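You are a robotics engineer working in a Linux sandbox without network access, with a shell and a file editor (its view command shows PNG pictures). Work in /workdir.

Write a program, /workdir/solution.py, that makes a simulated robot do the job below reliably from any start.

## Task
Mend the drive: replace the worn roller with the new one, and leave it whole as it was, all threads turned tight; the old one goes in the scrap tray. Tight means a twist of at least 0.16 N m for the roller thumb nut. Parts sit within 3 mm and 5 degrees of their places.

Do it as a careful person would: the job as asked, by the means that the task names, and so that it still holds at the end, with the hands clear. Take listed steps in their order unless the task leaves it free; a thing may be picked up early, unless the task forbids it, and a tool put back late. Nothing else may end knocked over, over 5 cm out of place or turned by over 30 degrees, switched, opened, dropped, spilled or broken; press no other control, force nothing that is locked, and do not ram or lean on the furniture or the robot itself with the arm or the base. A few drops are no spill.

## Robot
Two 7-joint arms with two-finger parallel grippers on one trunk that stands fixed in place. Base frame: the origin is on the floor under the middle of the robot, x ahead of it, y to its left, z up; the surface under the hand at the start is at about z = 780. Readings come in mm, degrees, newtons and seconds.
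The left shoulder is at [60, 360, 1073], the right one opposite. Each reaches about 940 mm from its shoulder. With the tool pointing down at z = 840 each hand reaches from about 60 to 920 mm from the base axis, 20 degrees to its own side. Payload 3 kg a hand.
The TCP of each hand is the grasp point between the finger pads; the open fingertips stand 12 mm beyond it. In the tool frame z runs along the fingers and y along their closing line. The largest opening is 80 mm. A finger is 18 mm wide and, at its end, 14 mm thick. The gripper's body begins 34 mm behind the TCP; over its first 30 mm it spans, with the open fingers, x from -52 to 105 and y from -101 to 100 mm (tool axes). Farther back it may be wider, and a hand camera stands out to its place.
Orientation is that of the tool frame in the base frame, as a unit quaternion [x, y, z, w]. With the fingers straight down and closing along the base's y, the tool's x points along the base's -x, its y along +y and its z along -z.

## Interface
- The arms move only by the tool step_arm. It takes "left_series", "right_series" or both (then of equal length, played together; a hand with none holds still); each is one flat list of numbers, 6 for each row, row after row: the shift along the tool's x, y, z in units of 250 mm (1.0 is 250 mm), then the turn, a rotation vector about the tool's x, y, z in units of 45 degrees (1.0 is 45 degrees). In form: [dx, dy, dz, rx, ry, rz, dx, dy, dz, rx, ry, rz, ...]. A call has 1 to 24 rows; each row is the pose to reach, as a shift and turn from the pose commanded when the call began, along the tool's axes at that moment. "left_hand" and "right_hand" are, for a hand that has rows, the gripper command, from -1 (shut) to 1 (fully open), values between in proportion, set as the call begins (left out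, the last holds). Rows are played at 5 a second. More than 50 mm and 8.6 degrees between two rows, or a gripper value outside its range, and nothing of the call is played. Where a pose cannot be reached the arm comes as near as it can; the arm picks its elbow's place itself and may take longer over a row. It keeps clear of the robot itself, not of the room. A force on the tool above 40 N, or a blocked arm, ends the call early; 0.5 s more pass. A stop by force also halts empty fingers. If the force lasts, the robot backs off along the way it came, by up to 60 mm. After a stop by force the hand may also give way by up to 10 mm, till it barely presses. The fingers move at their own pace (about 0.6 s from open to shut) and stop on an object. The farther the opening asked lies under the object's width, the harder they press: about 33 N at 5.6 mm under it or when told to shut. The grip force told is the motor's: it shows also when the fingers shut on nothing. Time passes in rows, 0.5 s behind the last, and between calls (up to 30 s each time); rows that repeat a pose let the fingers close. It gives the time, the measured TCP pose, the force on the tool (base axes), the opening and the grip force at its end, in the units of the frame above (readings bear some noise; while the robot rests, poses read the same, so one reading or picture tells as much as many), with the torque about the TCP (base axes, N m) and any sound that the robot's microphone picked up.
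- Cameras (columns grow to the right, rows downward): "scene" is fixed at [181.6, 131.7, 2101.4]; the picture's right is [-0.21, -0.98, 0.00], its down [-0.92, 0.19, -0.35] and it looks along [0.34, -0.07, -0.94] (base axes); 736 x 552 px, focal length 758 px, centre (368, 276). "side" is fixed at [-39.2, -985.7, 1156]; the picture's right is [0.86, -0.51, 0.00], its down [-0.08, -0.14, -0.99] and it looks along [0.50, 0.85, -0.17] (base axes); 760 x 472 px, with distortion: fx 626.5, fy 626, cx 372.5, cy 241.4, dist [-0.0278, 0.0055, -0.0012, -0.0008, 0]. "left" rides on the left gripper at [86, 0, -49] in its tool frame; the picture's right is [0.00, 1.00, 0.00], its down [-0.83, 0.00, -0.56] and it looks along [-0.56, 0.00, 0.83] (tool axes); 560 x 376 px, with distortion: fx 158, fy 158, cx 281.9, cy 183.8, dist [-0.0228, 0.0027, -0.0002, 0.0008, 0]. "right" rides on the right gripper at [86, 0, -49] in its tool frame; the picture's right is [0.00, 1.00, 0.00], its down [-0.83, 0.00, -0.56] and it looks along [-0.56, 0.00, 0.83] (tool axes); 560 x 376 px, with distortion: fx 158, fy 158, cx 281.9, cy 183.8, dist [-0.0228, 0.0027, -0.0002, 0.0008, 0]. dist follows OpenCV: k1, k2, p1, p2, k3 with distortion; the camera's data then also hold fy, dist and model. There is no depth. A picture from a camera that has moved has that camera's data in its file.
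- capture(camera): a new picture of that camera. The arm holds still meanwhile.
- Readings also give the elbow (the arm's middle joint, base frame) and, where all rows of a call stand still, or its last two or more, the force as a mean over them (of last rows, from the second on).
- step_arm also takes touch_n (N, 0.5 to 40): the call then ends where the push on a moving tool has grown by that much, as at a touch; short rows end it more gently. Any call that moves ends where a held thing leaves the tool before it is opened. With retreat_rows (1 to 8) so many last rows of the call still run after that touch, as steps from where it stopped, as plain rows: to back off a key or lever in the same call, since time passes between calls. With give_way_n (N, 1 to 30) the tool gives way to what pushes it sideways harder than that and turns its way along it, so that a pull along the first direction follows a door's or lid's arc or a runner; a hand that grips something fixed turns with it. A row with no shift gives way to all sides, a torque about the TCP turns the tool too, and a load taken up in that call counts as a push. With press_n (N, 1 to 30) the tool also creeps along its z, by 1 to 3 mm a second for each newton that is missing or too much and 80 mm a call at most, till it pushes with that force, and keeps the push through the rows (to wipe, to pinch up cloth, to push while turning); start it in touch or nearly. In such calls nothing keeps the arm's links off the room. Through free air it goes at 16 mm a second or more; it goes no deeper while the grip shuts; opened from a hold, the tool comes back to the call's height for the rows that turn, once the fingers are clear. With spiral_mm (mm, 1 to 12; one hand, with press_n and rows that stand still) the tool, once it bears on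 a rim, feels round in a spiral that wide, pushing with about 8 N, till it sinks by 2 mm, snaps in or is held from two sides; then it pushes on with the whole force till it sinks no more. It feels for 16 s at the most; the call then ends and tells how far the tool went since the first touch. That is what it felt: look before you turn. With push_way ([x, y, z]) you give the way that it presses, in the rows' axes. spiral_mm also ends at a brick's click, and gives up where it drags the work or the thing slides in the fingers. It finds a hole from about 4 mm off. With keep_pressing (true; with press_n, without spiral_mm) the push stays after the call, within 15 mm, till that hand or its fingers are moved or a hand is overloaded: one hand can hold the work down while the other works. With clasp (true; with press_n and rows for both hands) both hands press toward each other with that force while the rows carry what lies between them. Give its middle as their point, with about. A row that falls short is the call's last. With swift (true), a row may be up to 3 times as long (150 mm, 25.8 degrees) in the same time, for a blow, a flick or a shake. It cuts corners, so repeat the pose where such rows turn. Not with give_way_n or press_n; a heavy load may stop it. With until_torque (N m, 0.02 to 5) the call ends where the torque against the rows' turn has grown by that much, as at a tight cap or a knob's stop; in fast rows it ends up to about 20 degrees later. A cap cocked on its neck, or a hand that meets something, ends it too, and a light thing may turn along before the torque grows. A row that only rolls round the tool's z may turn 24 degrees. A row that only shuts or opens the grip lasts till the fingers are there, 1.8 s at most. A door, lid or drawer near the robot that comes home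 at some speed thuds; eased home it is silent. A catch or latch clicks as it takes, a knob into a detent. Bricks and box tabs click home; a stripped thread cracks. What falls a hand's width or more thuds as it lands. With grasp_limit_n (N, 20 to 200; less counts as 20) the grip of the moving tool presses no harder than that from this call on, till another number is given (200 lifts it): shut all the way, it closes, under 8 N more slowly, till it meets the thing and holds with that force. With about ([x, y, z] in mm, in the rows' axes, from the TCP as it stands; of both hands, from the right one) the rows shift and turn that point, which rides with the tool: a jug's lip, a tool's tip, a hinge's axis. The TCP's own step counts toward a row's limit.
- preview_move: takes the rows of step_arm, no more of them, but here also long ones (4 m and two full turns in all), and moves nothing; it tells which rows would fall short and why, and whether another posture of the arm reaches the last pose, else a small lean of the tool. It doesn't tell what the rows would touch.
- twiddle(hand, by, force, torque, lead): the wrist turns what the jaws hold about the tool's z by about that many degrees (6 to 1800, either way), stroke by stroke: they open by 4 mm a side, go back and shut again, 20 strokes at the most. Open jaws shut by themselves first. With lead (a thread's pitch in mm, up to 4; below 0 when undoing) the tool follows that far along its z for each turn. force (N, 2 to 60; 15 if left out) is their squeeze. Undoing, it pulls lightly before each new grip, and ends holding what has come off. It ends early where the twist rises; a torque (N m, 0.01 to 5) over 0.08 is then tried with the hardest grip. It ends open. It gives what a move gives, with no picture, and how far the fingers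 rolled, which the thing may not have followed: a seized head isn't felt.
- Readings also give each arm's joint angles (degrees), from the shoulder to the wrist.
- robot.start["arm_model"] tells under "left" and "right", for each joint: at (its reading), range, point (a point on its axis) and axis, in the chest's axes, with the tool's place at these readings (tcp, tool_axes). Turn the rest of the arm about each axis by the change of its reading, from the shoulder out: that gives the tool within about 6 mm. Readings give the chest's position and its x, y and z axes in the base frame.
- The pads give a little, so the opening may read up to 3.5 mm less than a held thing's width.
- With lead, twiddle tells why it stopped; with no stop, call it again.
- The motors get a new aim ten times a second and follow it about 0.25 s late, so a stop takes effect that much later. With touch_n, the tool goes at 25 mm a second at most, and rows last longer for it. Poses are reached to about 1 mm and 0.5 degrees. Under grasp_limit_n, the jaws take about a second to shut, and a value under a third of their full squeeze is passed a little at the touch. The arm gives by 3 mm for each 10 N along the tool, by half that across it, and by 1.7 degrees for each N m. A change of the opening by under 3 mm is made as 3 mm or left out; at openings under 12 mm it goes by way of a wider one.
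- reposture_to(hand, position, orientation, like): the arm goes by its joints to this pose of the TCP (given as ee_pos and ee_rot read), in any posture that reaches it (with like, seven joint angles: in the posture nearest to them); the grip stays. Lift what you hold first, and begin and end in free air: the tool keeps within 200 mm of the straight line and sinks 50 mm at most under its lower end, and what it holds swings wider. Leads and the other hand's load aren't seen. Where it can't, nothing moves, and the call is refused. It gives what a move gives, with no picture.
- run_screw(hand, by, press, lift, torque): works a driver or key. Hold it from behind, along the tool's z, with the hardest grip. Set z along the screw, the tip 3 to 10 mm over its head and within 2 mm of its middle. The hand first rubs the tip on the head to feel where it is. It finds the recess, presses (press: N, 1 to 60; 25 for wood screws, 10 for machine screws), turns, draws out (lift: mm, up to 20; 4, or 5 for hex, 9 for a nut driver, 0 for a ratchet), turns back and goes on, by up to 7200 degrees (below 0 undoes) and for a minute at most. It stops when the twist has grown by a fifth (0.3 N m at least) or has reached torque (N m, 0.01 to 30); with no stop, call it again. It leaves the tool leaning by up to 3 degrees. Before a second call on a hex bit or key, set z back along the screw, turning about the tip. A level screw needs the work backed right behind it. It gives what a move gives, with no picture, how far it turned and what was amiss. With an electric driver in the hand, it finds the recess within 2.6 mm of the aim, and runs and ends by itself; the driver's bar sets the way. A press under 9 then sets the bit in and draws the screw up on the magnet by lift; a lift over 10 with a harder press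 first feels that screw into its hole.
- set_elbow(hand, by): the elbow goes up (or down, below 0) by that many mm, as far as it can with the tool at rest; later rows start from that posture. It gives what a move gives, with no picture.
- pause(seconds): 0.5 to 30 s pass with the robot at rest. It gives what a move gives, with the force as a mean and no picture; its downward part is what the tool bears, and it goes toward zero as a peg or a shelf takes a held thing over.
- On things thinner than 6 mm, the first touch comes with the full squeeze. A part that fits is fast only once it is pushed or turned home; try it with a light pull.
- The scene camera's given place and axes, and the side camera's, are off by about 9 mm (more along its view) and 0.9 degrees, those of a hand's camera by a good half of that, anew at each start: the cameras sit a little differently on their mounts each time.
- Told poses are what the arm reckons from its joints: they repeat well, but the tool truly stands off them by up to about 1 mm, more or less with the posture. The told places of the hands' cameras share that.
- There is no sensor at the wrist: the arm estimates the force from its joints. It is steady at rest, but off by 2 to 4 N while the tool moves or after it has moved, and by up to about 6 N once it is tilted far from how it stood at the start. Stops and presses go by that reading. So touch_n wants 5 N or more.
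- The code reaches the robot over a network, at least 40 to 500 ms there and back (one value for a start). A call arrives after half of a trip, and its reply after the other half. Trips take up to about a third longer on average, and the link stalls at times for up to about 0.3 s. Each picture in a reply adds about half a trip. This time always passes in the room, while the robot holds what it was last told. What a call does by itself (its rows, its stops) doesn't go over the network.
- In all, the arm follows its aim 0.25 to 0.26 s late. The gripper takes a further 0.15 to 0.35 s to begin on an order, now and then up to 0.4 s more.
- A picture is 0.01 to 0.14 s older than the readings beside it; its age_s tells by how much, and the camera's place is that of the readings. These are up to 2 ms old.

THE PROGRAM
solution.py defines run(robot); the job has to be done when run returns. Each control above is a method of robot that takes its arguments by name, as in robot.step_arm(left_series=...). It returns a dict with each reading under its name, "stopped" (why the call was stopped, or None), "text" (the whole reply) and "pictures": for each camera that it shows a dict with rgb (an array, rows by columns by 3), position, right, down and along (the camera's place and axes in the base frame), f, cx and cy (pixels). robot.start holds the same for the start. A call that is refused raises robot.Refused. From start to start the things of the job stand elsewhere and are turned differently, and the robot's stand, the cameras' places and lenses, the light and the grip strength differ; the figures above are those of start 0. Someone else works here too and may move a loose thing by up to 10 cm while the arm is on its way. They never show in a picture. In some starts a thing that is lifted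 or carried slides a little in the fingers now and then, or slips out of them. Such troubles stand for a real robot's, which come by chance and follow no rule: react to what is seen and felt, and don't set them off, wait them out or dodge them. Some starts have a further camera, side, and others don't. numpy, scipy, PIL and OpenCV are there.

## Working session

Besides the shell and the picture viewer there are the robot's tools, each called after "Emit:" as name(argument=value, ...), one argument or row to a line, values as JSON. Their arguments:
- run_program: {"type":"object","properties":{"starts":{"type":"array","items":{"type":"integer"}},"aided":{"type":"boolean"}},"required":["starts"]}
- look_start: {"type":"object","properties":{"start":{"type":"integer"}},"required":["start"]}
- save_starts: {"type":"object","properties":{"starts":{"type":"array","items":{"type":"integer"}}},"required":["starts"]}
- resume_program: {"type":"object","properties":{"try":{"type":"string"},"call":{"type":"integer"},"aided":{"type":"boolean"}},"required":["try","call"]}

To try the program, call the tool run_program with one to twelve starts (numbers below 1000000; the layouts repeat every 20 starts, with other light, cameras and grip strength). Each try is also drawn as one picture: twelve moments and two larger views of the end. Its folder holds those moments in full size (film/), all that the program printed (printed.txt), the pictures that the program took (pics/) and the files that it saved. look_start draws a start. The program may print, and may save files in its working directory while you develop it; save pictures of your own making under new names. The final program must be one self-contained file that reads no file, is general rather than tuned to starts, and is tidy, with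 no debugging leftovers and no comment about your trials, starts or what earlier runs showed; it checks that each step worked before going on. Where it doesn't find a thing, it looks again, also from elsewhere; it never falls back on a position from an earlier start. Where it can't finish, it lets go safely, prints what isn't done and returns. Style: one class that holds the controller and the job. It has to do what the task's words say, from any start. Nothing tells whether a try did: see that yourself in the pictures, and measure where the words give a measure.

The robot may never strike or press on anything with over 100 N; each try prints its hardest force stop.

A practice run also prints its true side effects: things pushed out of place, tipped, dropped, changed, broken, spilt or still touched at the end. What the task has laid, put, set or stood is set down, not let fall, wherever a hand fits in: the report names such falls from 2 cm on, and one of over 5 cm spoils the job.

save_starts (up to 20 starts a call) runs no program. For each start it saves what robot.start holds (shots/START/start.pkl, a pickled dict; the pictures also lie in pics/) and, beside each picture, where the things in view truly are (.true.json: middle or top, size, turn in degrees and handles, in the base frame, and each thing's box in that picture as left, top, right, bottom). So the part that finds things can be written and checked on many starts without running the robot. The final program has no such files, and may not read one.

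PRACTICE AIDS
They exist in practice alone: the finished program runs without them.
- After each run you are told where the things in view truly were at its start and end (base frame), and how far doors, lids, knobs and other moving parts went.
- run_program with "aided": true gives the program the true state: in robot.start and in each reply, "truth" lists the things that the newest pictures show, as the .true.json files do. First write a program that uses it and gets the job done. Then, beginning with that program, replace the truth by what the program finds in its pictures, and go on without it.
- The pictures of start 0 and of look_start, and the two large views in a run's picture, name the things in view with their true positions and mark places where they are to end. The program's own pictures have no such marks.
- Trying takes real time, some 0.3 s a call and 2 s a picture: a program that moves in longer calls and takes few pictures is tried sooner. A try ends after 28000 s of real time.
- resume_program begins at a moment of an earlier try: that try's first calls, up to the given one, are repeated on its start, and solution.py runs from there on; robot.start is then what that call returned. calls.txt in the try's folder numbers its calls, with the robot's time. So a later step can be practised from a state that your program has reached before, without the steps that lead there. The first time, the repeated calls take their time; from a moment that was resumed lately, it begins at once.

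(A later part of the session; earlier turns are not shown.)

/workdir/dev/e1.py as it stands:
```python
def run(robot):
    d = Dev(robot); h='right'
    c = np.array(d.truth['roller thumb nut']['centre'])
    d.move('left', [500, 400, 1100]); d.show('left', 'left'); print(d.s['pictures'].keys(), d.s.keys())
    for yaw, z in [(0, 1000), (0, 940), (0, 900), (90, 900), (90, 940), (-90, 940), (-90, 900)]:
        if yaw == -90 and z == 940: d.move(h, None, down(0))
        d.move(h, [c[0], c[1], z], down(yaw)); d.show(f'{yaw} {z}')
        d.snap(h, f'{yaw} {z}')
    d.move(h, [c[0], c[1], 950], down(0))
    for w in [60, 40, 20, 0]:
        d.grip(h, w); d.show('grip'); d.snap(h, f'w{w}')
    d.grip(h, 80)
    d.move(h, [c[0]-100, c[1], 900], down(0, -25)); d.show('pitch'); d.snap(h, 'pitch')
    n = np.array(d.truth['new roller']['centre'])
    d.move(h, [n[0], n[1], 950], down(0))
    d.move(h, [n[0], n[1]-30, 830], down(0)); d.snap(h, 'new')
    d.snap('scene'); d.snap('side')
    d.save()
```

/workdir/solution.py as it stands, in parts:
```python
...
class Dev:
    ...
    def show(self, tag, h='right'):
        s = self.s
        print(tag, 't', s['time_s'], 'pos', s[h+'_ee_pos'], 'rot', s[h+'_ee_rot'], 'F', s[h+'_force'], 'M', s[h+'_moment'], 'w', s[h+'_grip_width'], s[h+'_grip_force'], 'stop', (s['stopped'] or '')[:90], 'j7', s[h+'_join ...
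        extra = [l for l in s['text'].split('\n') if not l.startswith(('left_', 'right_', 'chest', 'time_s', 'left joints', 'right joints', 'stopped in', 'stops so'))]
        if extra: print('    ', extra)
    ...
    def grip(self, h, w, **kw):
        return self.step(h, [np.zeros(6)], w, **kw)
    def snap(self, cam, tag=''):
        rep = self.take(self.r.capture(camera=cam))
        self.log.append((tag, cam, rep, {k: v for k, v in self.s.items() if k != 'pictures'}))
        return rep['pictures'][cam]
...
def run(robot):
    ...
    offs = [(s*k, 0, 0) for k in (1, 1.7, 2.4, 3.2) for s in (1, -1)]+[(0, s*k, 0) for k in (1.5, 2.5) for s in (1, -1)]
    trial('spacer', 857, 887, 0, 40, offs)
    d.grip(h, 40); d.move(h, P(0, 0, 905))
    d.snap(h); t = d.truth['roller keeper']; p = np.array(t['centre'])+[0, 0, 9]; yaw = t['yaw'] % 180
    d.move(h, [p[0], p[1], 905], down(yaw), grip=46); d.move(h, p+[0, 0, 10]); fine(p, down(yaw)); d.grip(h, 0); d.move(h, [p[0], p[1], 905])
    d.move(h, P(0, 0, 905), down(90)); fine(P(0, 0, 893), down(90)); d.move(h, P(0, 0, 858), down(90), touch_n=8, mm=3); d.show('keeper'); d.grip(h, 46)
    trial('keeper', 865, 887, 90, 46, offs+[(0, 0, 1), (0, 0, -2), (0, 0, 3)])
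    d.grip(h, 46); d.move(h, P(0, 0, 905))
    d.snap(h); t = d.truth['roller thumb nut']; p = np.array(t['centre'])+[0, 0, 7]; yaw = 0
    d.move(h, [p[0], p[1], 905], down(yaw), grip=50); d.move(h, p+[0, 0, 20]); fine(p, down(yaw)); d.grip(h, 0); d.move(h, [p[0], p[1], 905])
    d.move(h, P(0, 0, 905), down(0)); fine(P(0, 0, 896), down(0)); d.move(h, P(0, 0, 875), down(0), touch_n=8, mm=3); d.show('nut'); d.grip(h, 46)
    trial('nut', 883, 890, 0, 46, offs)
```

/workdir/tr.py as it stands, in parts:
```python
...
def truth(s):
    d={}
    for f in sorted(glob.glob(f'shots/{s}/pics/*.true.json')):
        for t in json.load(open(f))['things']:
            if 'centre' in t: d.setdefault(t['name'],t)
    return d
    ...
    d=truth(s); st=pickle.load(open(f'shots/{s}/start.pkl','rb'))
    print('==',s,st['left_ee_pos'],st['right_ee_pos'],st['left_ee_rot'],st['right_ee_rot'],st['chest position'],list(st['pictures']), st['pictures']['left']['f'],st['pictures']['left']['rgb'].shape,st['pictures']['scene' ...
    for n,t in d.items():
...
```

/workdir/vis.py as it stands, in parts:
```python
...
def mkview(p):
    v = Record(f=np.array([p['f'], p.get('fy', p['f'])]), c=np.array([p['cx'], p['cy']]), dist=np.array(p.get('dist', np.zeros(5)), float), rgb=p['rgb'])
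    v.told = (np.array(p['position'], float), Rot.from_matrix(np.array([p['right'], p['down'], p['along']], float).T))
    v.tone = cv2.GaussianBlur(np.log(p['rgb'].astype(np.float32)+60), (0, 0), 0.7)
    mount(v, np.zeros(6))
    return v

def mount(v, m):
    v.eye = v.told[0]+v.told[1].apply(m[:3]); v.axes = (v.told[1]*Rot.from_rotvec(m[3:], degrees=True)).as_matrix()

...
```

View /workdir/v/a.png

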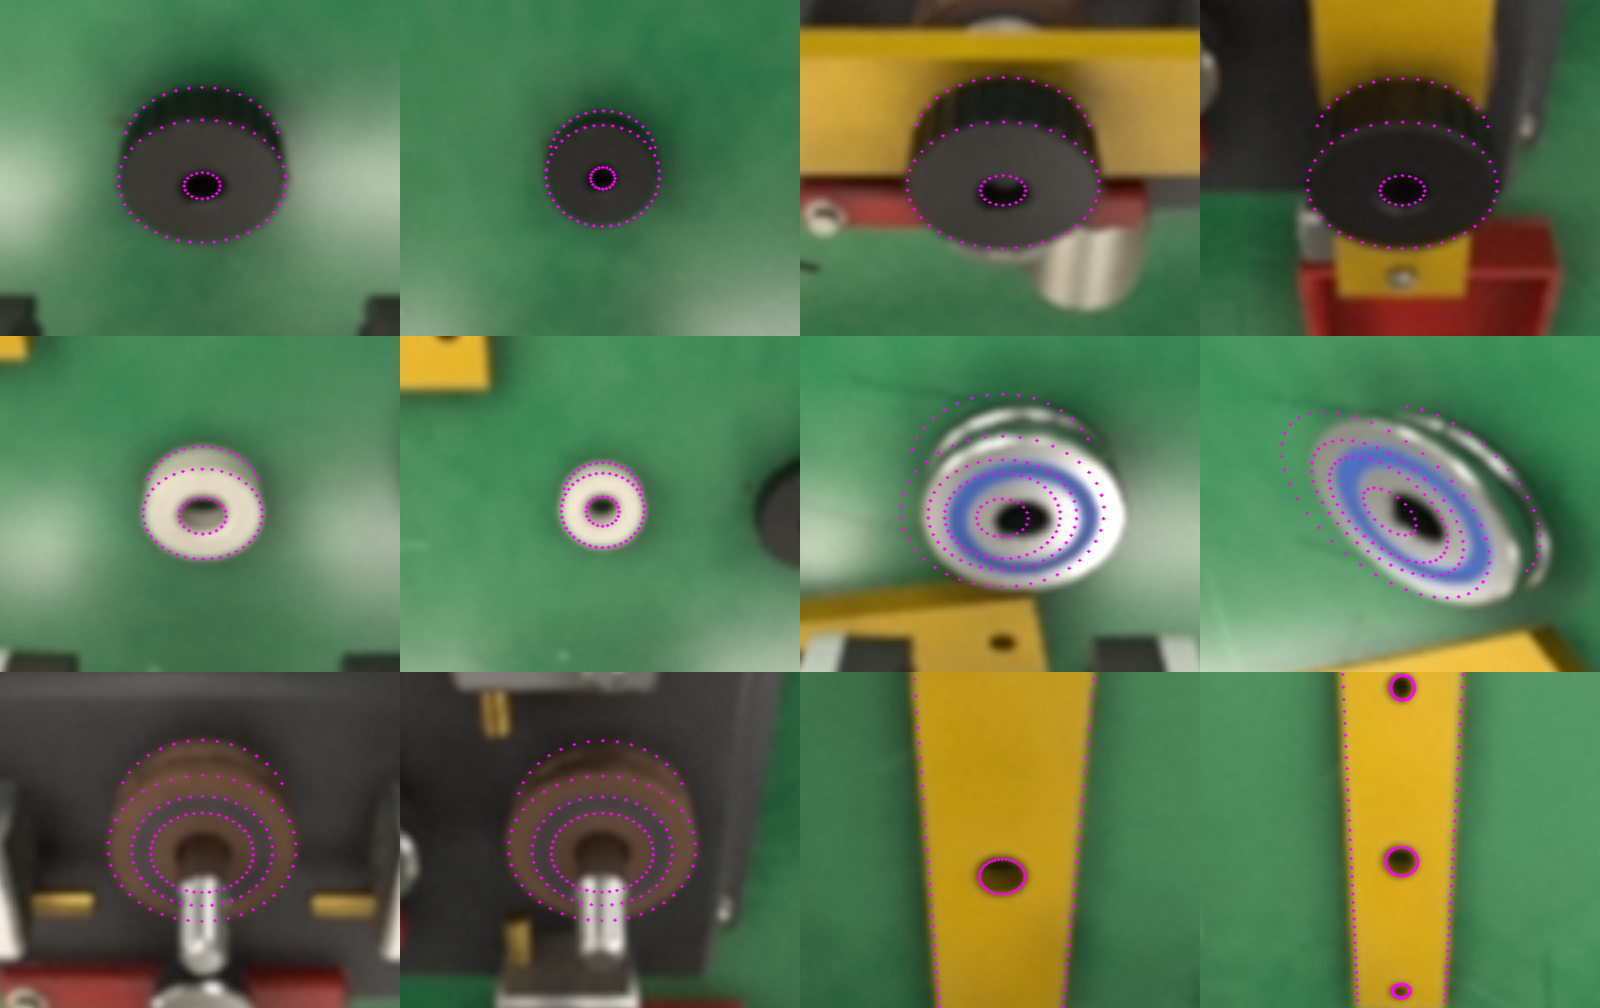

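```bash
cd /workdir; cat > core.py <<'E'
"""Replace the worn roller of a wire drive.

The stack on the drive's shaft (thumb nut, keeper, spacer, roller) is taken
down, the worn roller is laid in the scrap tray, and the stack is built up
again on the new roller. Every part is found and measured with the hand
cameras before it is picked, and looked at again after it was put somewhere.

Units are mm and degrees. Poses are 4 x 4 matrices in the base frame. The
drive's frame has its origin on the bench under the shaft, x pointing away from
the robot and y along the keeper. A part's frame lies in its middle.
"""
from types import SimpleNamespace as Record

import cv2
import numpy as np
from scipy.spatial.transform import Rotation

UP = np.array([0.0, 0.0, 1.0])
inv = np.linalg.inv


def frame(position=(0, 0, 0), turn=(0, 0, 0)):
    """Pose from a position and a rotation vector."""
    pose = np.eye(4)
    pose[:3, :3] = Rotation.from_rotvec(turn, degrees=True).as_matrix()
    pose[:3, 3] = position
    return pose


def spin(angle):
    return frame(turn=angle * UP)


def moved(pose, shift, turn=(0, 0, 0)):
    """The pose shifted, and turned about its own origin, in base axes."""
    result = frame(turn=turn) @ pose
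    result[:3, 3] = pose[:3, 3] + shift
    return result


def at_height(pose, z):
    return moved(pose, (z - pose[2, 3]) * UP)


def apply(pose, points):
    return np.asarray(points) @ pose[:3, :3].T + pose[:3, 3]


def tilt(pose):
    """Rotation vector that takes the nearer vertical to the pose's z axis."""
    axis = pose[:3, 2] * (1 if pose[2, 2] >= 0 else -1)
    hinge = np.cross(UP, axis)
    return hinge * np.degrees(np.arccos(min(axis[2], 1.0))) / max(np.linalg.norm(hinge), 1e-9)


def levelled(pose):
    return moved(pose, 0, -tilt(pose))


def heading(pose):
    """Turn of the pose about the vertical, read from its y axis."""
    side = levelled(pose)[:3, 1]
    return np.degrees(np.arctan2(-side[0], side[1]))


def wrap(angle, around=0.0, period=360.0):
    return (angle - around + period / 2) % period - period / 2 + around


def apart(a, b):
    """Horizontal distance between two poses."""
    return np.linalg.norm(a[:2, 3] - b[:2, 3])


# An outline is an array of edge samples: point, tangent, and the normals of the two faces that meet there.

def circle(radius, z, face, rim=False, y=0.0):
    angles = np.linspace(0, 2 * np.pi, int(12 + 1.6 * radius), endpoint=False)
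    out = np.c_[np.cos(angles), np.sin(angles), 0 * angles]
    cap = np.tile(face * UP, (len(angles), 1))
    return np.stack([radius * out + [0, y, z], np.cross(UP, out), cap, out if rim else cap], axis=1)


def disc(radius, bottom, top, marks):
    rings = [circle(r, z, face, r == radius) for z, face in ((top, 1), (bottom, -1)) for r in (radius, *marks)]
    return np.concatenate(rings)


def rectangle(half_x, half_y, z, face, step=4.0):
    half, axes = (half_x, half_y), np.eye(3)
    return np.array([[t * axes[i] + side * half[1 - i] * axes[1 - i] + z * UP, axes[i], face * UP, side * axes[1 - i]]
                     for i in (0, 1) for side in (-1, 1)
                     for t in np.linspace(2.5 - half[i], half[i] - 2.5, int(2 * half[i] / step))])


def placed(outline, pose):
    result = outline @ pose[:3, :3].T
    result[:, 0] += pose[:3, 3]
    return result


BAR = np.concatenate([rectangle(15, 58, 4 * face, face) for face in (1, -1)])
HOLES = np.concatenate([circle(r, 4 * face, face, y=y) for face in (1, -1) for r, y in ((3.3, -49), (4.9, 0), (3.3, 49))])

# size: across the jaws, along the keeper, high. seat: height of the middle over the bench when fitted.
# rise: the TCP's height over the middle in a grip. gap: room between open jaw and part on the drive.
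NUT = Record(name="thumb nut", size=(32, 32, 17), seat=88.5, rise=6.5, gap=8, colour="dark",
             outline=disc(16, -2.5, 8.2, [3.8]))
KEEPER = Record(name="keeper", size=(30, 116, 8), seat=76, rise=9.2, gap=7, colour="yellow",
                outline=np.concatenate([BAR, HOLES]))
SPACER = Record(name="spacer", size=(24, 24, 8), seat=68, rise=9.2, gap=7, colour="pale",
                outline=disc(12, -4, 4, [5.2]))
WORN = Record(name="worn roller", size=(40, 40, 14), seat=57, rise=8, gap=3, colour="rust",
              outline=disc(19.7, -7, 7, [15, 10]))
NEW = Record(name="new roller", size=(40, 40, 14), seat=57, rise=8, gap=3, colour="blue",
             outline=disc(19.7, -7, 7, [15, 10, 5.3]))
TRAY = Record(name="scrap tray", size=(100, 110, 26), colour="red", outline=rectangle(50, 55, 13, 1, 6))

# The fixed body of the drive as boxes: x from, x to, y from, y to, top.
DRIVE = [(-51, 119, -85, 85, 6), (-34, 68, -62, 62, 46), (46, 64, -58, 36, 60), (39, 67, -14, 14, 70),
         (64, 116, 6, 52, 72), (-11, 25, 40, 58, 72), (-11, 25, -58, -40, 72), (16, 22, 25, 68, 60),
         (16, 22, -68, -25, 60), (-3, 3, 46, 52, 83), (-3, 3, -52, -46, 83), (-4, 4, -4, 4, 94)]
STUD_TOP = 94.0
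THREAD_LENGTH = 7.5
PITCH = 1.25
TIGHTEN_TO = 0.25
BENCH_GUESS = 780.0
TRAVEL = 116.0
FINGERTIP = 12.0
REACH = 792.0
SIDE = {"right": -1, "left": 1}
DOWN = frame(turn=(0, 180, 0))


class RollerJob:
    """The arm controller, the vision and the job."""

    def __init__(self, robot):
        self.robot = robot
        self.state = robot.start
        self.aim = {hand: self.tool(hand) for hand in SIDE}
        self.mount = {hand: np.zeros(6) for hand in SIDE}
        self.hand = "right"
        self.drive = frame((0, 0, BENCH_GUESS))
        self.where = {}
        self.seats = {}
        self.grasp = None

    # Arm control

    @property
    def bench(self):
        return self.drive[2, 3]

    def reading(self, name):
        return self.state[f"{self.hand}_{name}"]

    def tool(self, hand=None):
        hand = hand or self.hand
        return frame(self.state[hand + "_ee_pos"], Rotation.from_quat(self.state[hand + "_ee_rot"]).as_rotvec(degrees=True))

    def play(self, poses, opening=None, **options):
        """Run one call through the given poses. Returns why it stopped early, or None."""
        steps = [inv(self.aim[self.hand]) @ pose for pose in poses]
        rows = [np.r_[s[:3, 3] / 250, Rotation.from_matrix(s[:3, :3]).as_rotvec(degrees=True) / 45] for s in steps]
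        options[self.hand + "_series"] = np.concatenate(rows).tolist()
        if opening is not None:
            options[self.hand + "_hand"] = float(np.clip(opening / 40 - 1, -1, 1))
        self.state = self.robot.step_arm(**options)
        self.aim[self.hand] = self.tool() if self.state["stopped"] or "press_n" in options else poses[-1]
        return self.state["stopped"]

    def move(self, goal, step=45.0, opening=None, **options):
        """Go straight to a pose, rolling the way that the wrist allows. Returns why it stopped early, or None."""
        start, side = self.aim[self.hand], SIDE[self.hand]
        first = wrap(heading(start), side * (self.reading("joint angles")[6] - 25))
        roll = wrap(heading(goal), -side * 70) - first
        shift, lean = goal[:3, 3] - start[:3, 3], tilt(goal) - tilt(start)
        count = int(max(np.linalg.norm(shift) / step, (abs(roll) + np.linalg.norm(lean)) / 8.2)) + 1
        poses = [frame(start[:3, 3] + t * shift, tilt(start) + t * lean) @ spin(first + t * roll) @ DOWN
                 for t in np.linspace(0, 1, count + 1)[1:]]
        for i in range(0, count, 20):
            if self.play(poses[i:i + 20], opening, **options):
                return self.state["stopped"]
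        self.trust_reading(0.4)
        return None

    def trust_reading(self, share):
        """Draw the reckoned command toward the measured pose, so that small errors do not add up."""
        aim, tool = self.aim[self.hand], self.tool()
        turn = Rotation.from_matrix(tool[:3, :3] @ aim[:3, :3].T).as_rotvec(degrees=True)
        self.aim[self.hand] = moved(aim, share * (tool[:3, 3] - aim[:3, 3]), share * turn)

    def settle(self, goal, within=0.4):
        """Work off what the joints' friction leaves of a move, in free air."""
        for _ in range(4):
            if np.abs(self.tool()[:3, 3] - goal[:3, 3]).max() < within:
                break
            self.trust_reading(0.6)
            if self.move(goal):
                break

    def jaws(self, opening):
        self.play([self.aim[self.hand]] * 2, opening)

    def rise(self, height=TRAVEL, step=45.0):
        aim = self.aim[self.hand]
        if aim[2, 3] < self.bench + height - 2:
            return self.move(at_height(aim, self.bench + height), step)
        return None

    def travel(self, goal, step=45.0, opening=None):
        """Go up to the travelling height and across to over the goal."""
        return self.rise(step=step) or self.move(at_height(goal, max(goal[2, 3], self.bench + TRAVEL)), step, opening)

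    def stretch(self, tool, hand=None):
        """How far the arm has to reach out for a tool pose."""
        shoulder = np.array([60.0, 360.0 * SIDE[hand or self.hand], self.state["chest position"][2]])
        return np.linalg.norm(tool[:3, 3] - 207 * tool[:3, 2] - shoulder)

    def stand_by(self):
        self.rise(270)
        self.move(frame((430, 450 * SIDE[self.hand], self.bench + 290)) @ DOWN, opening=80)

    def use(self, hand):
        if hand != self.hand:
            self.stand_by()
            self.hand = hand

    # Pictures

    def view_of(self, picture, hand=None):
        axes = np.array([picture["right"], picture["down"], picture["along"]], float).T
        told = frame(picture["position"], Rotation.from_matrix(axes).as_rotvec(degrees=True))
        rgb = picture["rgb"].astype(np.float32)
        view = Record(told=told, pose=told, rgb=cv2.GaussianBlur(rgb, (0, 0), 0.7), maps={},
                      focal=np.array([picture["f"], picture.get("fy", picture["f"])]),
                      centre=np.array([picture["cx"], picture["cy"]]), dist=picture.get("dist", np.zeros(5)),
                      open=np.ones(rgb.shape[:2], np.float32))
        view.open[:3] = view.open[-3:] = view.open[:, :3] = view.open[:, -3:] = 0
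        if hand:
            view.pose = told @ frame(self.mount[hand][:3], self.mount[hand][3:])
            self.hide_gripper(view, hand)
        return view

    def hide_gripper(self, view, hand):
        inner = self.state[hand + "_grip_width"] / 2 - 1.5
        solids = [[(x, y, z) for x in (-30, 33) for y in (-100, 100) for z in (-35, -60)]]
        for side in (-1, 1):
            tip, knee, root = ([(x, side * (inner + y), z) for x in (-half, half) for y in span]
                               for half, span, z in ((10, (0, 14), 12.5), (10, (0, 16), -9), (12, (12, 34), -36)))
            solids += [tip + knee, knee + root]
        for solid in solids:
            corners = self.project(view, apply(self.tool(hand), solid))
            cv2.fillConvexPoly(view.open, cv2.convexHull(np.round(corners).astype(np.int32)), 0)

    def snap(self):
        return self.view_of(self.robot.capture(camera=self.hand)["pictures"][self.hand], self.hand)

    def look(self, place, turn=0.0, ahead=0.0, height=TRAVEL):
        """Picture from over a place. With ahead = 86 the camera, and not the TCP, stands over it."""
        goal = frame((*place[:2], self.bench + height)) @ spin(turn) @ frame((ahead, 0, 0)) @ DOWN
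        back = np.array([60.0, 360.0 * SIDE[self.hand], goal[2, 3]]) - goal[:3, 3]
        goal = moved(goal, back / np.linalg.norm(back) * max(self.stretch(goal) - REACH, 0))
        self.travel(goal, opening=80)
        self.play([self.aim[self.hand]])
        return self.snap()

    @staticmethod
    def project(view, points):
        local = (points - view.pose[:3, 3]) @ view.pose[:3, :3]
        depth = np.maximum(local[..., 2], 1.0)
        x, y = local[..., 0] / depth, local[..., 1] / depth
        k1, k2, p1, p2, k3 = view.dist
        r2 = np.minimum(x * x + y * y, 8.0)
        gain = 1 + r2 * (k1 + r2 * (k2 + r2 * k3))
        bent = [x * gain + 2 * p1 * x * y + p2 * (r2 + 2 * x * x), y * gain + p1 * (r2 + 2 * y * y) + 2 * p2 * x * y]
        return np.stack(bent, axis=-1) * view.focal + view.centre

    @staticmethod
    def sample(image, pixels):
        table = pixels.reshape(-1, pixels.shape[-2], 2).astype(np.float32)
        return cv2.remap(image, table, None, cv2.INTER_LINEAR).reshape(pixels.shape[:-1] + image.shape[2:])

    # Fitting outlines to edges

    def find_edges(self, view, outline, reach):
        """For the samples in sight: the nearest clear edge across the outline, its normal and its weight."""
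        sight = view.pose[:3, 3] - outline[:, 0]
        facing = np.einsum("nkj,nj->nk", outline[:, 2:], sight).max(axis=1) / np.linalg.norm(sight, axis=1)
        pixels = self.project(view, outline[:, 0])
        seen = (facing > 0.08) & (self.sample(view.open, pixels) > 0.99)
        if not seen.any():
            return seen, np.zeros((0, 2)), np.zeros((0, 2)), np.zeros(0)
        pixels = pixels[seen]
        along = self.project(view, outline[seen, 0] + 0.1 * outline[seen, 1]) - pixels
        along /= np.linalg.norm(along, axis=1, keepdims=True) + 1e-9
        normal = along[:, ::-1] * [1, -1]
        offsets = np.arange(-reach - 1, reach + 1.1, 0.5)
        line = pixels[:, None] + offsets[:, None] * normal[:, None]
        profile = sum(self.sample(view.rgb, line + k * along[:, None]) for k in (-1, 0, 1)) / 3
        slope = np.linalg.norm(profile[:, 2:] - profile[:, :-2], axis=2)
        before, here, after, offsets = slope[:, :-2], slope[:, 1:-1], slope[:, 2:], offsets[2:-2]
        contrast = here / (profile[:, 2:-2].mean(axis=2) + 40) * ((here >= before) & (here >= after))
        best = np.arange(len(pixels)), np.argmax(np.sqrt(contrast) * np.exp(-0.5 * (offsets / reach) ** 2), axis=1)
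        between = (before - after)[best] / np.minimum((before - 2 * here + after)[best], -1e-6)
        offset = offsets[best[1]] + 0.25 * np.clip(between, -1, 1)
        return seen, pixels + offset[:, None] * normal, normal, np.clip(contrast[best] / 0.12, 0, 1) ** 2

    def solve(self, views, model, spread, reaches):
        """Robust least squares on the model's parameters. Returns them and the share of the outline seen."""
        values, stiffness = np.zeros(len(spread)), 1 / np.square(spread)
        for reach in reaches:
            found = [self.find_edges(view, outline, reach) for view, outline in zip(views, model(values))]
            strength = np.concatenate([edges[3] for edges in found])
            if len(strength) < 12:
                return values, 0.0

            def misses(trial):
                return np.concatenate([((self.project(view, outline[seen, 0]) - pixels) * normal).sum(axis=1)
                                       for view, outline, (seen, pixels, normal, _) in zip(views, model(trial), found)])

            miss = misses(values)
            slopes = np.stack([(misses(values + 0.01 * unit) - miss) / 0.01 for unit in np.eye(len(values))], axis=1)
            change = np.zeros(len(values))
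            for _ in range(4):
                weight = strength / (1 + ((miss + slopes @ change) / (0.4 * reach)) ** 2) ** 2
                change = -np.linalg.solve(slopes.T @ (weight[:, None] * slopes) + np.diag(stiffness),
                                          slopes.T @ (weight * miss) + stiffness * values)
            values = values + change
        return values, float(np.mean(strength * np.exp(-0.5 * misses(values) ** 2)))

    def fit(self, views, part, pose, spread, reaches=(4, 3, 2, 2, 1.5, 1.5)):
        """Refine a part's pose. spread: how far it may be off across, in height, in tilt and in heading."""
        across, height, lean, turn = spread

        def model(values):
            return [placed(part.outline, moved(pose, values[:3], values[3:]))] * len(views)

        is_round = part.size[0] == part.size[1]
        values, support = self.solve(views, model, [across, across, height, lean, lean, 0.01 if is_round else turn], reaches)
        return moved(pose, values[:3], values[3:]), support

    def calibrate(self, views, keeper, height_spread):
        """Find how the camera truly sits on the hand, together with the pose of the fitted keeper."""
        start = self.mount[self.hand]
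        clear_of_nut = (np.abs(BAR[:, 0, 1]) > 24) & ((BAR[:, 0, 2] > 0) | (BAR[:, 3, 1] == 0))
        outline = np.concatenate([BAR[clear_of_nut], placed(NUT.outline, frame((NUT.seat - KEEPER.seat) * UP))])

        def model(values):
            for view in views:
                view.pose = view.told @ frame(start[:3] + values[:3], start[3:] + values[3:6])
            return [placed(outline, moved(keeper, values[6:9], values[9] * UP))] * len(views)

        values, support = self.solve(views, model, [5, 5, 5, 0.4, 0.4, 0.4, 10, 10, height_spread, 5],
                                     (12, 10, 8, 6, 4, 3, 2, 2, 1.5, 1.5))
        self.mount[self.hand] = start + values[:6]
        return moved(keeper, values[6:9], values[9] * UP), support

#FINDER

    # Room for the gripper

    def obstacles(self, part):
        """Points on the tops of the drive, the tray's rim and the loose parts other than the given one."""
        def top(pose, x0, x1, y0, y1, z):
            x, y = np.meshgrid(np.linspace(x0, x1, int(x1 - x0) // 5 + 2), np.linspace(y0, y1, int(y1 - y0) // 5 + 2))
            return apply(pose, np.c_[x.ravel(), y.ravel(), np.full(x.size, z)])

        points = [top(self.drive, *box) for box in DRIVE]
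        for other in (NUT, KEEPER, SPACER, WORN, NEW, TRAY):
            if other is not part and other.name in self.where:
                points.append(placed(other.outline, self.where[other.name])[:, 0])
        return np.concatenate(points)

    def clearance(self, tool, opening, points):
        """Least distance from the gripper, as it comes down to this pose, to the points."""
        local = apply(inv(tool), points)
        local[:, 1] = np.abs(local[:, 1])
        inner = opening / 2
        solids = ((-9, 9, inner, inner + 14, FINGERTIP), (-11, 11, inner, inner + 22, -12),
                  (-11, 11, inner, inner + 32, -22), (-52, 105, 0, 101, -34))
        least = np.inf
        for x0, x1, y0, y1, z in solids:
            beyond = np.c_[np.maximum(x0 - local[:, 0], local[:, 0] - x1), np.maximum(y0 - local[:, 1], local[:, 1] - y1), local[:, 2] - z]
            distance = np.linalg.norm(np.maximum(beyond, 0), axis=1) + np.minimum(beyond.max(axis=1), 0)
            least = min(least, distance.min())
        return least

    def merit(self, tool, opening, points, hand):
        """How good a tool pose is: clear of things, within reach, upright and not rolled far."""
        roll = -SIDE[hand] * wrap(heading(tool), -SIDE[hand] * 70)
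        body = apply(tool, [(x, y, -34) for x in (-52, 105) for y in (-101, 101)])[:, 2].min() - self.bench - 4
        return (min(self.clearance(tool, opening, points), body, 9) - 0.5 * max(self.stretch(tool, hand) - REACH, 0)
                - 0.1 * np.linalg.norm(tilt(tool)) - abs(roll) / 90 - max(-85 - roll, roll - 190, 0))

    def plan_grip(self, part, pose, hand):
        """The best tool pose and opening to take a part."""
        pose = pose if pose[2, 2] >= 0 else pose @ DOWN
        points, plans = self.obstacles(part), []
        if self.is_fitted(part, pose):
            turns, gaps = [self.jaw_heading(part, hand) - heading(pose)], [part.gap]
            turns = [wrap(turns[0], 0, 360)] if part is not KEEPER else [90 + 180 * round((turns[0] - 90) / 180)]
        else:
            turns, gaps = (90, 270) if part is KEEPER else range(0, 360, 10), (8, 3)
        for turn in turns:
            for lean in (0, -8, -16, 8, 16):
                tool = pose @ spin(turn) @ frame(part.rise * UP) @ DOWN @ frame(turn=(0, lean, 0))
                tool = moved(tool, 9 * abs(np.sin(np.radians(lean))) * UP)
                for gap in gaps:
                    opening = part.size[0] + 2 * gap
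                    plans.append((self.merit(tool, opening, points, hand) + 0.3 * gap - 0.2 * abs(lean), tool, opening))
        return max(plans, key=lambda plan: plan[0])

    def jaw_heading(self, part, hand):
        """On the drive the jaws close across the keeper, and along it for the round parts."""
        return heading(self.drive) + (-90 * SIDE[hand] if part is KEEPER else 0)

    def plan_rest(self, part, place):
        """The best tool pose to rest the held part level on a place."""
        points = self.obstacles(part)
        turns = (0, 180) if part is KEEPER else range(0, 360, 10)
        tools = [place @ spin(turn) @ inv(self.grasp) for turn in turns]
        return max(((self.merit(tool, part.size[0] + 8, points, self.hand), tool) for tool in tools), key=lambda plan: plan[0])

    def free_spot(self, part):
        """A tool pose that rests the held part on bare bench near the drive, away from the bench's edges."""
        grid = np.stack(np.meshgrid(np.arange(-160, 260, 2.0), np.arange(-440, 440, 2.0), [0.0], indexing="ij"), axis=-1)[:, :, 0]
        view = self.snap()
        pixels = self.project(view, apply(self.drive, grid))
        bare = (self.sample(self.colour_map(view, "bench") * view.open, pixels) > 0.5).astype(np.uint8)
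        bare = cv2.morphologyEx(bare, cv2.MORPH_CLOSE, np.ones((2, 2), np.uint8))
        room = 2 * cv2.distanceTransform(np.pad(bare, 1), cv2.DIST_L2, 5)[1:-1, 1:-1]
        if part is KEEPER:
            room = cv2.erode(room, np.ones((1, 45), np.uint8))
        cost = np.hypot(grid[..., 0] - 20, 0.6 * (grid[..., 1] - 170 * SIDE[self.hand])) + 8 * np.maximum(52 - room, 0)
        cost[room < 30] = np.inf
        plans = []
        for _ in range(12):
            index = np.unravel_index(np.argmin(cost), cost.shape)
            if np.isinf(cost[index]):
                break
            merit, tool = self.plan_rest(part, self.drive @ frame(grid[index] + part.size[2] / 2 * UP))
            plans.append((merit - cost[index] / 30, tool))
            cost[np.linalg.norm(grid - grid[index], axis=-1) < 25] = np.inf
        if not plans:
            raise RuntimeError(f"there is no free place on the bench for the {part.name}")
        return max(plans, key=lambda plan: plan[0])[1]

    # Handling parts

    def seat(self, part):
        return self.seats.get(WORN.name if part is NEW else part.name, self.drive @ frame(part.seat * UP))

    def is_on_shaft(self, pose):
        return apart(pose, self.drive) < 4 and pose[2, 3] < self.bench + STUD_TOP + 6

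    def is_fitted(self, part, pose):
        askew = abs(wrap(heading(pose) - heading(self.drive), 0, 180)) if part is KEEPER else 0
        return (apart(pose, self.drive) < 2.5 and abs(pose[2, 3] - self.bench - part.seat) < 2
                and np.linalg.norm(tilt(pose)) < 4 and askew < 3)

    def holds(self, part):
        return part.size[0] - 4 < self.reading("grip_width") < part.size[0] + 2 and self.reading("grip_force") > 8

    def let_go(self, part):
        """Open a little and draw the hand straight up. The part is to be sought under the hand."""
        if self.grasp is not None:
            self.where[part.name] = self.tool() @ self.grasp
        self.grasp = None
        self.jaws(part.size[0] + 2 * part.gap)
        self.rise()

    def pick(self, part, pose, view):
        """Take a part, and note how it sits in the jaws. Returns whether it is held."""
        _, tool, opening = self.plan_grip(part, pose, self.hand)
        hover = moved(tool, (part.size[2] + 10) * UP)
        self.travel(tool, opening=opening)
        if self.move(hover, 25):
            return False
        self.play([self.aim[self.hand]])
        is_level = not tilt(pose).any()
        seen, support = self.fit([view, self.snap()], part, pose, (3, 3, 0.01 if is_level else 3, 3))
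        self.note("hover", part, seen, support)
        if support < 0.25 or apart(seen, pose) > 3:
            return False
        tool = moved(tool, seen[:3, 3] - pose[:3, 3], wrap(heading(seen) - heading(pose)) * UP)
        if self.move(tool, 5, touch_n=10):
            return False
        self.settle(tool, 0.7)
        self.jaws(0)
        if not self.holds(part):
            return False
        self.trust_reading(1.0)
        held, support = self.fit([self.snap()], part, seen, (1.5, 0.05, 0.01 if is_level else 3, 3))
        self.note("held", part, held, support)
        if self.is_fitted(part, seen):
            self.seats.setdefault(part.name, at_height(seen, self.bench + part.seat))
        held = held if held[2, 2] >= 0 else held @ DOWN
        self.grasp = inv(self.tool()) @ held
        return True

    def lift(self, part):
        """Draw the held part up, gently while it is on the shaft. Returns whether it came."""
        aim = self.aim[self.hand]
        top = at_height(aim, max(self.bench + TRAVEL, aim[2, 3]))
        on_drive = apart(aim, self.drive) < 110
        stopped = self.move(top, 5, touch_n=18) if on_drive else self.move(top, 25)
        return not stopped and self.holds(part)

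    def set_down(self, part, tool):
        """Carry the held part over to a tool pose and lower it till it rests."""
        if not self.travel(tool, 30) and self.holds(part) and not self.move(moved(tool, 22 * UP), 25):
            self.move(moved(tool, -8 * UP), 2.5, touch_n=7)

    def in_hand(self, part, spread):
        """Look at the held part. Returns its pose and how well it was seen."""
        self.play([self.aim[self.hand]])
        view, expected = self.snap(), self.tool() @ self.grasp
        return max((self.fit([view], part, moved(expected, -slid * UP), spread) for slid in (0, 4, 8)), key=lambda fit: fit[1])

    def put_on_shaft(self, part):
        """Thread the held part on the shaft and lower it to its seat, or the nut to the start of its thread."""
        goal = moved(self.seat(part), (THREAD_LENGTH if part is NUT else 0) * UP)
        turn = self.jaw_heading(part, self.hand) - heading(goal @ inv(self.grasp))
        tool = goal @ spin(180 * round(turn / 180) if part is KEEPER else turn) @ inv(self.grasp)
        hover = moved(tool, (self.bench + STUD_TOP + 9 + part.size[2] / 2 - goal[2, 3]) * UP)
        if self.travel(hover, 30) or not self.holds(part):
            return False
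        self.settle(at_height(hover, self.aim[self.hand][2, 3]))
        seen, support = self.in_hand(part, (0.5, 3, 2, 1))
        self.note("over", part, seen, support)
        for attempt in range(5):
            if not self.holds(part):
                return False
            if attempt == 0:
                self.move(moved(tool, -3 * UP), 3, touch_n=8)
            else:
                self.play([self.aim[self.hand]] * 3, press_n=10, spiral_mm=3)
                self.note("spiral")
            if not self.holds(part):
                return False
            seen, support = self.in_hand(part, (0.5, 3, 1, 1))
            self.note("down", part, seen, support)
            if seen[2, 3] < goal[2, 3] + 2:
                return True
        return False

    def turn_nut(self, angle, **options):
        """One round of strokes on the nut, begun square over the stud. Returns why it stopped, or ''."""
        self.state = self.robot.twiddle(hand=self.hand, by=angle, lead=float(np.sign(angle) * PITCH), force=25, **options)
        self.aim[self.hand] = self.tool()
        self.note("twiddle")
        return self.state["stopped"] or ""

    def square_up(self, height):
        """Bring the open jaws upright and central round the nut, whose middle is at that height."""
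        goal = moved(at_height(self.seat(NUT), height), NUT.rise * UP) @ spin(heading(self.tool()) - heading(self.seat(NUT))) @ DOWN
        self.move(goal)
        self.settle(goal, 0.6)

    def unscrew(self, pose):
        """Turn the gripped nut off its thread. Returns whether it has come off and is held."""
        height = pose[2, 3]
        for _ in range(6):
            if "come off" in self.turn_nut(-720):
                return self.holds(NUT)
            height = min(height + 2 * PITCH, self.seat(NUT)[2, 3] + THREAD_LENGTH)
            self.square_up(height)
        return False

    def screw_on(self, height):
        """Run the nut down its thread till the twist rises."""
        for _ in range(6):
            if "torque" in self.turn_nut(720, torque=TIGHTEN_TO):
                return True
            height = max(height - 2 * PITCH, self.seat(NUT)[2, 3])
            self.square_up(height)
        return False

    # The job

    def note(self, *args):
        pass

    def survey(self):
        """Find the drive, and learn on it the bench's height and how both cameras sit."""
        self.hand = "left"
        self.stand_by()
        self.hand = "right"
        keeper = self.find_drive()
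        for hand in ("right", "left"):
            self.use(hand)
            side, place = SIDE[hand], keeper[:3, 3]
            views = [self.look(place, 0, 40, 200), self.look(place, 0, 0, 150)]
            keeper, _ = self.calibrate(views, keeper, 5 if hand == "right" else 0.01)
            place = keeper[:3, 3]
            views += [self.look(place, turn, ahead, 125) for turn, ahead in ((0, 70), (70 * side, 0), (0, 0), (-90 * side, 0))]
            if hand == "right":
                keeper = at_height(keeper, self.touch_nut(place) - NUT.size[2] - KEEPER.size[2] / 2)
            keeper, support = self.calibrate(views, keeper, 0.01)
            self.note("calibrated", KEEPER, keeper, support)
            if support < 0.3:
                raise RuntimeError("the drive could not be measured")
            if hand == "right":
                self.drive = moved(keeper, -KEEPER.seat * UP)
        for part in (NUT, KEEPER, SPACER, WORN):
            self.where[part.name] = self.seat(part)

    def touch_nut(self, place):
        """Height of the nut's top, felt with the shut fingers."""
        over = frame((*place[:2], self.bench + 125)) @ DOWN
        self.travel(over, opening=0)
        self.jaws(0)
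        if not self.move(moved(over, -35 * UP), 2, touch_n=7):
            raise RuntimeError("the thumb nut was not felt")
        top = self.tool()[2, 3] - FINGERTIP
        self.move(over)
        return top

    def choose_hand(self, *places):
        """The hand that reaches all the places; the right one if both do."""
        need = {hand: max(self.stretch(frame(place[:3, 3]) @ DOWN, hand) for place in places) for hand in SIDE}
        return "right" if need["right"] < max(REACH, need["left"]) else "left"

    def take_off(self, part):
        """Move a part from the drive to the bench."""
        for _ in range(8):
            pose, view = self.locate(part)
            if pose[2, 3] < self.bench + 22:
                return
            if self.pick(part, pose, view):
                free = part is not NUT or not self.is_on_shaft(pose) or self.unscrew(pose)
                if free and self.lift(part):
                    self.set_down(part, self.free_spot(part))
            self.let_go(part)
        raise RuntimeError(f"the {part.name} could not be taken off")

    def scrap(self, part):
        """Lay a part in the scrap tray."""
        for _ in range(8):
            tray, _ = self.locate(TRAY)
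            pose, view = self.locate(part, self.choose_hand(tray, self.where[part.name]))
            if (np.abs(apply(inv(tray), pose[:3, 3])) < [40, 45, 16]).all():
                return
            if self.pick(part, pose, view) and self.lift(part):
                self.set_down(part, self.plan_rest(part, tray @ frame((part.size[2] / 2 - 9) * UP))[1])
            self.let_go(part)
        raise RuntimeError(f"the {part.name} could not be laid in the tray")

    def fit_on(self, part):
        """Put a part in its place on the shaft."""
        for _ in range(10):
            pose, view = self.locate(part)
            if self.is_fitted(part, pose):
                return
            if self.pick(part, pose, view) and self.lift(part):
                if tilt(pose).any():
                    self.set_down(part, self.free_spot(part))
                elif self.put_on_shaft(part) and part is NUT:
                    self.screw_on(self.seat(NUT)[2, 3] + THREAD_LENGTH)
            self.let_go(part)
        raise RuntimeError(f"the {part.name} could not be fitted")

    def run(self):
        self.survey()
        for part in (NUT, KEEPER, SPACER):
            self.take_off(part)
        self.scrap(WORN)
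        for part in (NEW, SPACER, KEEPER, NUT):
            self.fit_on(part)
        self.stand_by()
E
cat > dev/aid.py <<'E'

import pickle, time
TN = {'thumb nut': 'roller thumb nut', 'keeper': 'roller keeper', 'spacer': 'roller spacer'}
class Dbg(RollerJob):
    def __init__(self, robot):
        super().__init__(robot); self.log = []; self.truth = {}; self.eat(robot.start); self.fresh = set()
    def eat(self, rep):
        self.fresh = set()
        for t in rep.get('truth', []) or []:
            if 'centre' in t: self.truth[t['name']] = t; self.fresh.add(t['name'])
    def snap(self):
        rep = self.robot.capture(camera=self.hand); self.eat(rep)
        p = rep['pictures'][self.hand]
        self.log.append(dict(pic=p, hand=self.hand, state={k: v for k, v in self.state.items() if k not in ('pictures', 'truth', 'arm_model')}, truth=dict(self.truth), fresh=set(self.fresh), mount={h: m.copy() for h, m in self.mount.items()}, drive=self.drive.copy(), where=dict(self.where), grasp=self.grasp, notes=[]))
        return self.view_of(p, self.hand)
    def true(self, part):
        return self.truth.get(TN.get(part.name, part.name))
    def play(self, poses, opening=None, **o):
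        r = super().play(poses, opening, **o)
        if r and 'as much as was asked' not in r: print('   STOP t=%.0f' % self.state['time_s'], self.hand, self.reading('ee_pos'), self.reading('grip_width'), r[:150])
        return r
    def note(self, tag, part=None, pose=None, support=None):
        s = '%4.0f #%d %s %s' % (self.state['time_s'], len(self.log)-1, self.hand[0], tag)
        if part is not None:
            t = self.true(part)
            s += ' %s %s h%.1f t%.1f q%.2f' % (part.name, pose[:3, 3].round(1), heading(pose), np.linalg.norm(tilt(pose)), support)
            if t: s += ' | true %s %s %s' % (np.round(t['centre']).astype(int), t['yaw'], t['tilt'])
            if self.log: self.log[-1]['notes'].append((tag, part.name, pose, support))
        s += ' | tcp %s w%.1f' % (self.reading('ee_pos'), self.reading('grip_width'))
        if tag == 'calibrated': s += ' mount %s' % self.mount[self.hand].round(2)
        if tag in ('spiral', 'twiddle'): s += ' ' + str([l for l in self.state['text'].split('\n') if not l.startswith(('left', 'right', 'chest', 'time_s', 'stops so'))])[:260]
        print(s)
#AIDED
def run(robot):
    job = Dbg(robot)
    try:
        job.run()
    finally:
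        pickle.dump(job.log, open('log.pkl', 'wb'))
E
cat > dev/finder0.py <<'E'
    def colour_map(self, view, name):
        r, g, b = np.moveaxis(view.rgb, -1, 0)
        return (((g - np.maximum(r, b)) / (g + 10) > 0.04) | (view.rgb.min(axis=2) > 200)).astype(np.float32)

    def tpose(self, part):
        t = self.true(part)
        return frame(t['centre'], (wrap(t['yaw'] + 90, 0, 180) if part.size[0] != part.size[1] else 0) * UP)

    def find_drive(self):
        return moved(self.tpose(KEEPER), np.array([4., -5, 0]), 2 * UP)

    def locate(self, part, hand=None):
        guess = self.where.get(part.name)
        guess = self.tpose(part) if guess is None else guess
        for _ in range(4):
            self.use(hand or self.choose_hand(guess))
            turn = self.jaw_heading(part, self.hand) if self.is_on_shaft(guess) else 0
            views = [self.look(guess[:3, 3], turn, 0), self.look(guess[:3, 3], turn, 70)]
            if TN.get(part.name, part.name) not in self.fresh:
                self.look(guess[:3, 3], 0, 40, 260)
            pose = self.tpose(part)
            if apart(pose, guess) < 25:
                break
            guess = pose
        pose, support = self.fit(views, part, pose, (3, 3, 10, 3))
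        self.note("free", part, pose, support)
        if np.linalg.norm(tilt(pose)) < 5:
            pose, support = self.fit(views, part, levelled(pose), (3, 3, 0.01, 3))
            pose = frame(pose[:3, 3], heading(pose) * UP)
        self.note("found", part, pose, support)
        self.where[part.name] = pose
        return pose, views[1]
E
cat > build.py <<'E'
import sys
core=open('core.py').read()
finder=open(sys.argv[1]).read() if '#FINDER' in core else ''
src=core.replace('#FINDER\n',finder)
open('jobmod.py','w').write(src)
extra=open(sys.argv[2]).read() if len(sys.argv)>2 else ''
open('solution.py','w').write(src+open('dev/aid.py').read()+extra)
E
sed -i 's/is_level = not tilt(pose).any()/is_level = np.linalg.norm(tilt(pose)) < 1/; s/if tilt(pose).any():/if np.linalg.norm(tilt(pose)) > 1:/' core.py
python3 build.py dev/finder0.py; python3 -c "import solution"
```

```text
(no output)
```

Emit:
run_program(
  starts=[0],
  aided=true,
)

```text
start 0: the program ran to its end; ended at 756 s after 379 calls; force stops 0; side effects: none; picture: runs/010_start0/film.png
truly, at the start (base frame, mm): new roller middle [616.0, -185.0, 787.0], turned 161.0 degrees; roller spacer middle [601.0, -50.0, 848.0], turned -90.0 degrees; roller keeper middle [601.0, -50.0, 856.0], turned -90.0 degrees; roller thumb nut middle [601.0, -50.0, 869.0], turned -90.0 degrees; worn roller middle [601.0, -50.0, 837.0], turned -90.0 degrees; scrap tray top [590.0, 135.0, 784.0], turned -90.0 degrees; scrap tray middle [590.0, 135.0, 793.0], turned -90.0 degrees; insulating tape middle [774.0, 183.0, 789.0], turned -111.0 degrees; cross screwdriver middle [580.0, 335.0, 795.0], turned -77.0 degrees; hook-up wire middle [828.0, -263.0, 781.0]; pliers middle [809.0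, 371.0, 788.0], turned -108.0 degrees; drive leaflet middle [976.0, 141.0, 913.0], turned -92.0 degrees; bit case middle [880.0, -445.0, 794.0], turned -85.0 degrees
truly, at the end (base frame, mm): new roller middle [601.0, -50.0, 837.0], turned 66.0 degrees; roller spacer middle [601.0, -51.0, 848.0], turned -71.0 degrees; roller keeper middle [601.0, -50.0, 856.0], turned -90.0 degrees; roller thumb nut middle [601.0, -50.0, 869.0], turned 96.0 degrees; worn roller middle [589.0, 135.0, 791.0], turned -90.0 degrees; scrap tray top [591.0, 135.0, 784.0], turned -90.0 degrees; cross screwdriver middle [580.0, 335.0, 795.0], turned -77.0 degrees
truly, parts that move: circuit breaker lever turns from 0 (shut) to 50 (open) degrees: -0 at the start, -0 to -0 on the way, -0 at the end
.2, -86.1, 896.5] w80.0
 513 #78 r hover keeper [808.5 -57.9 784.7] h0.3 t0.0 q0.90 | true [809 -58 784] -90.0 0 | tcp [808.9, -58.7, 813.7] w46.0
 523 #80 r free keeper [809.  -58.  784.6] h0.4 t2.1 q0.92 | true [809 -58 784] -90.0 0 | tcp [802.1, -85.5, 896.6] w80.0
 523 #80 r found keeper [808.8 -58.  785. ] h0.4 t0.0 q0.91 | true [809 -58 784] -90.0 0 | tcp [802.1, -85.5, 896.6] w80.0
 528 #81 r hover keeper [808.6 -57.8 784.9] h0.3 t0.0 q0.93 | true [809 -58 784] -90.0 0 | tcp [808.9, -58.2, 814.9] w46.0
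 531 #82 r held keeper [808.4 -57.6 784.8] h0.4 t0.0 q0.93 | true [809 -58 784] -90.0 0 | tcp [808.5, -58.4, 796.8] w29.0
 538 #83 r over keeper [601.  -50.1 886.6] h-0.3 t0.7 q0.92 | true [601 -50 886] -90.0 0 | tcp [601.1, -50.7, 899.1] w29.0
 542 #84 r down keeper [601.2 -50.  856.6] h-0.3 t0.3 q0.69 | true [601 -50 856] -90.0 0 | tcp [601.3, -50.8, 868.9] w29.0
 548 #86 r free keeper [601.2 -50.3 857. ] h-0.1 t1.1 q0.85 | true [601 -50 856] -90.0 0 | tcp [600.9, 20.4, 896.8] w80.0
 548 #86 r found keeper [601.3 -50.2 856.7] h-0.2 t0.0 q0.85 | true [601 -50 856] -90.0 0 | tcp [600.9, 20.4, 896.8] w80.0
 554 #88 r free thumb nut [ 626.7 -266.7  788.5] h-0.0 t0.6 q0.91 | true [ 626 -267  788] 91.0 0 | tcp [697.1, -266.3, 895.7] w80.0
 554 #88 r found thumb nut [ 626.6 -266.7  788.6] h-0.0 t0.0 q0.91 | true [ 626 -267  788] 91.0 0 | tcp [697.1, -266.3, 895.7] w80.0
 557 #89 r hover thumb nut [ 626.6 -266.6  788.9] h-0.0 t0.0 q0.89 | true [ 626 -267  788] 91.0 0 | tcp [626.8, -267.1, 822.1] w48.0
 561 #90 r held thumb nut [ 626.6 -267.2  788.9] h-0.0 t0.0 q0.85 | true [ 626 -267  789] 91.0 0 | tcp [626.6, -267.0, 795.6] w31.2
 568 #91 r over thumb nut [600.3 -49.8 891.3] h-0.0 t0.5 q0.73 | true [600 -50 891] 91.0 0 | tcp [600.4, -49.5, 897.9] w31.2
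 571 #92 r down thumb nut [600.7 -50.2 876.9] h-0.0 t0.2 q0.84 | true [601 -50 876] 91.0 0 | tcp [600.8, -50.0, 883.6] w31.2
 625 #92 r twiddle | tcp [600.9, -50.2, 880.7] w48.5 ['fingers rolled: 720.0', 'strokes: 6']
 681 #92 r twiddle | tcp [600.3, -50.0, 878.1] w48.5 ['fingers rolled: 720.0', 'strokes: 6']
 745 #92 r twiddle | tcp [600.7, -50.1, 876.5] w48.0 ['fingers rolled: 683.0', 'strokes: 7', 'stopped: the twist at the wrist rose to the torque asked for']
 751 #94 r free thumb nut [600.8 -50.  869.4] h0.0 t1.1 q0.72 | true [601 -50 869] 96.0 0 | tcp [670.4, -50.2, 896.6] w80.0
 751 #94 r found thumb nut [600.7 -49.9 869.5] h0.0 t0.0 q0.73 | true [601 -50 869] 96.0 0 | tcp [670.4, -50.2, 896.6] w80.0
```

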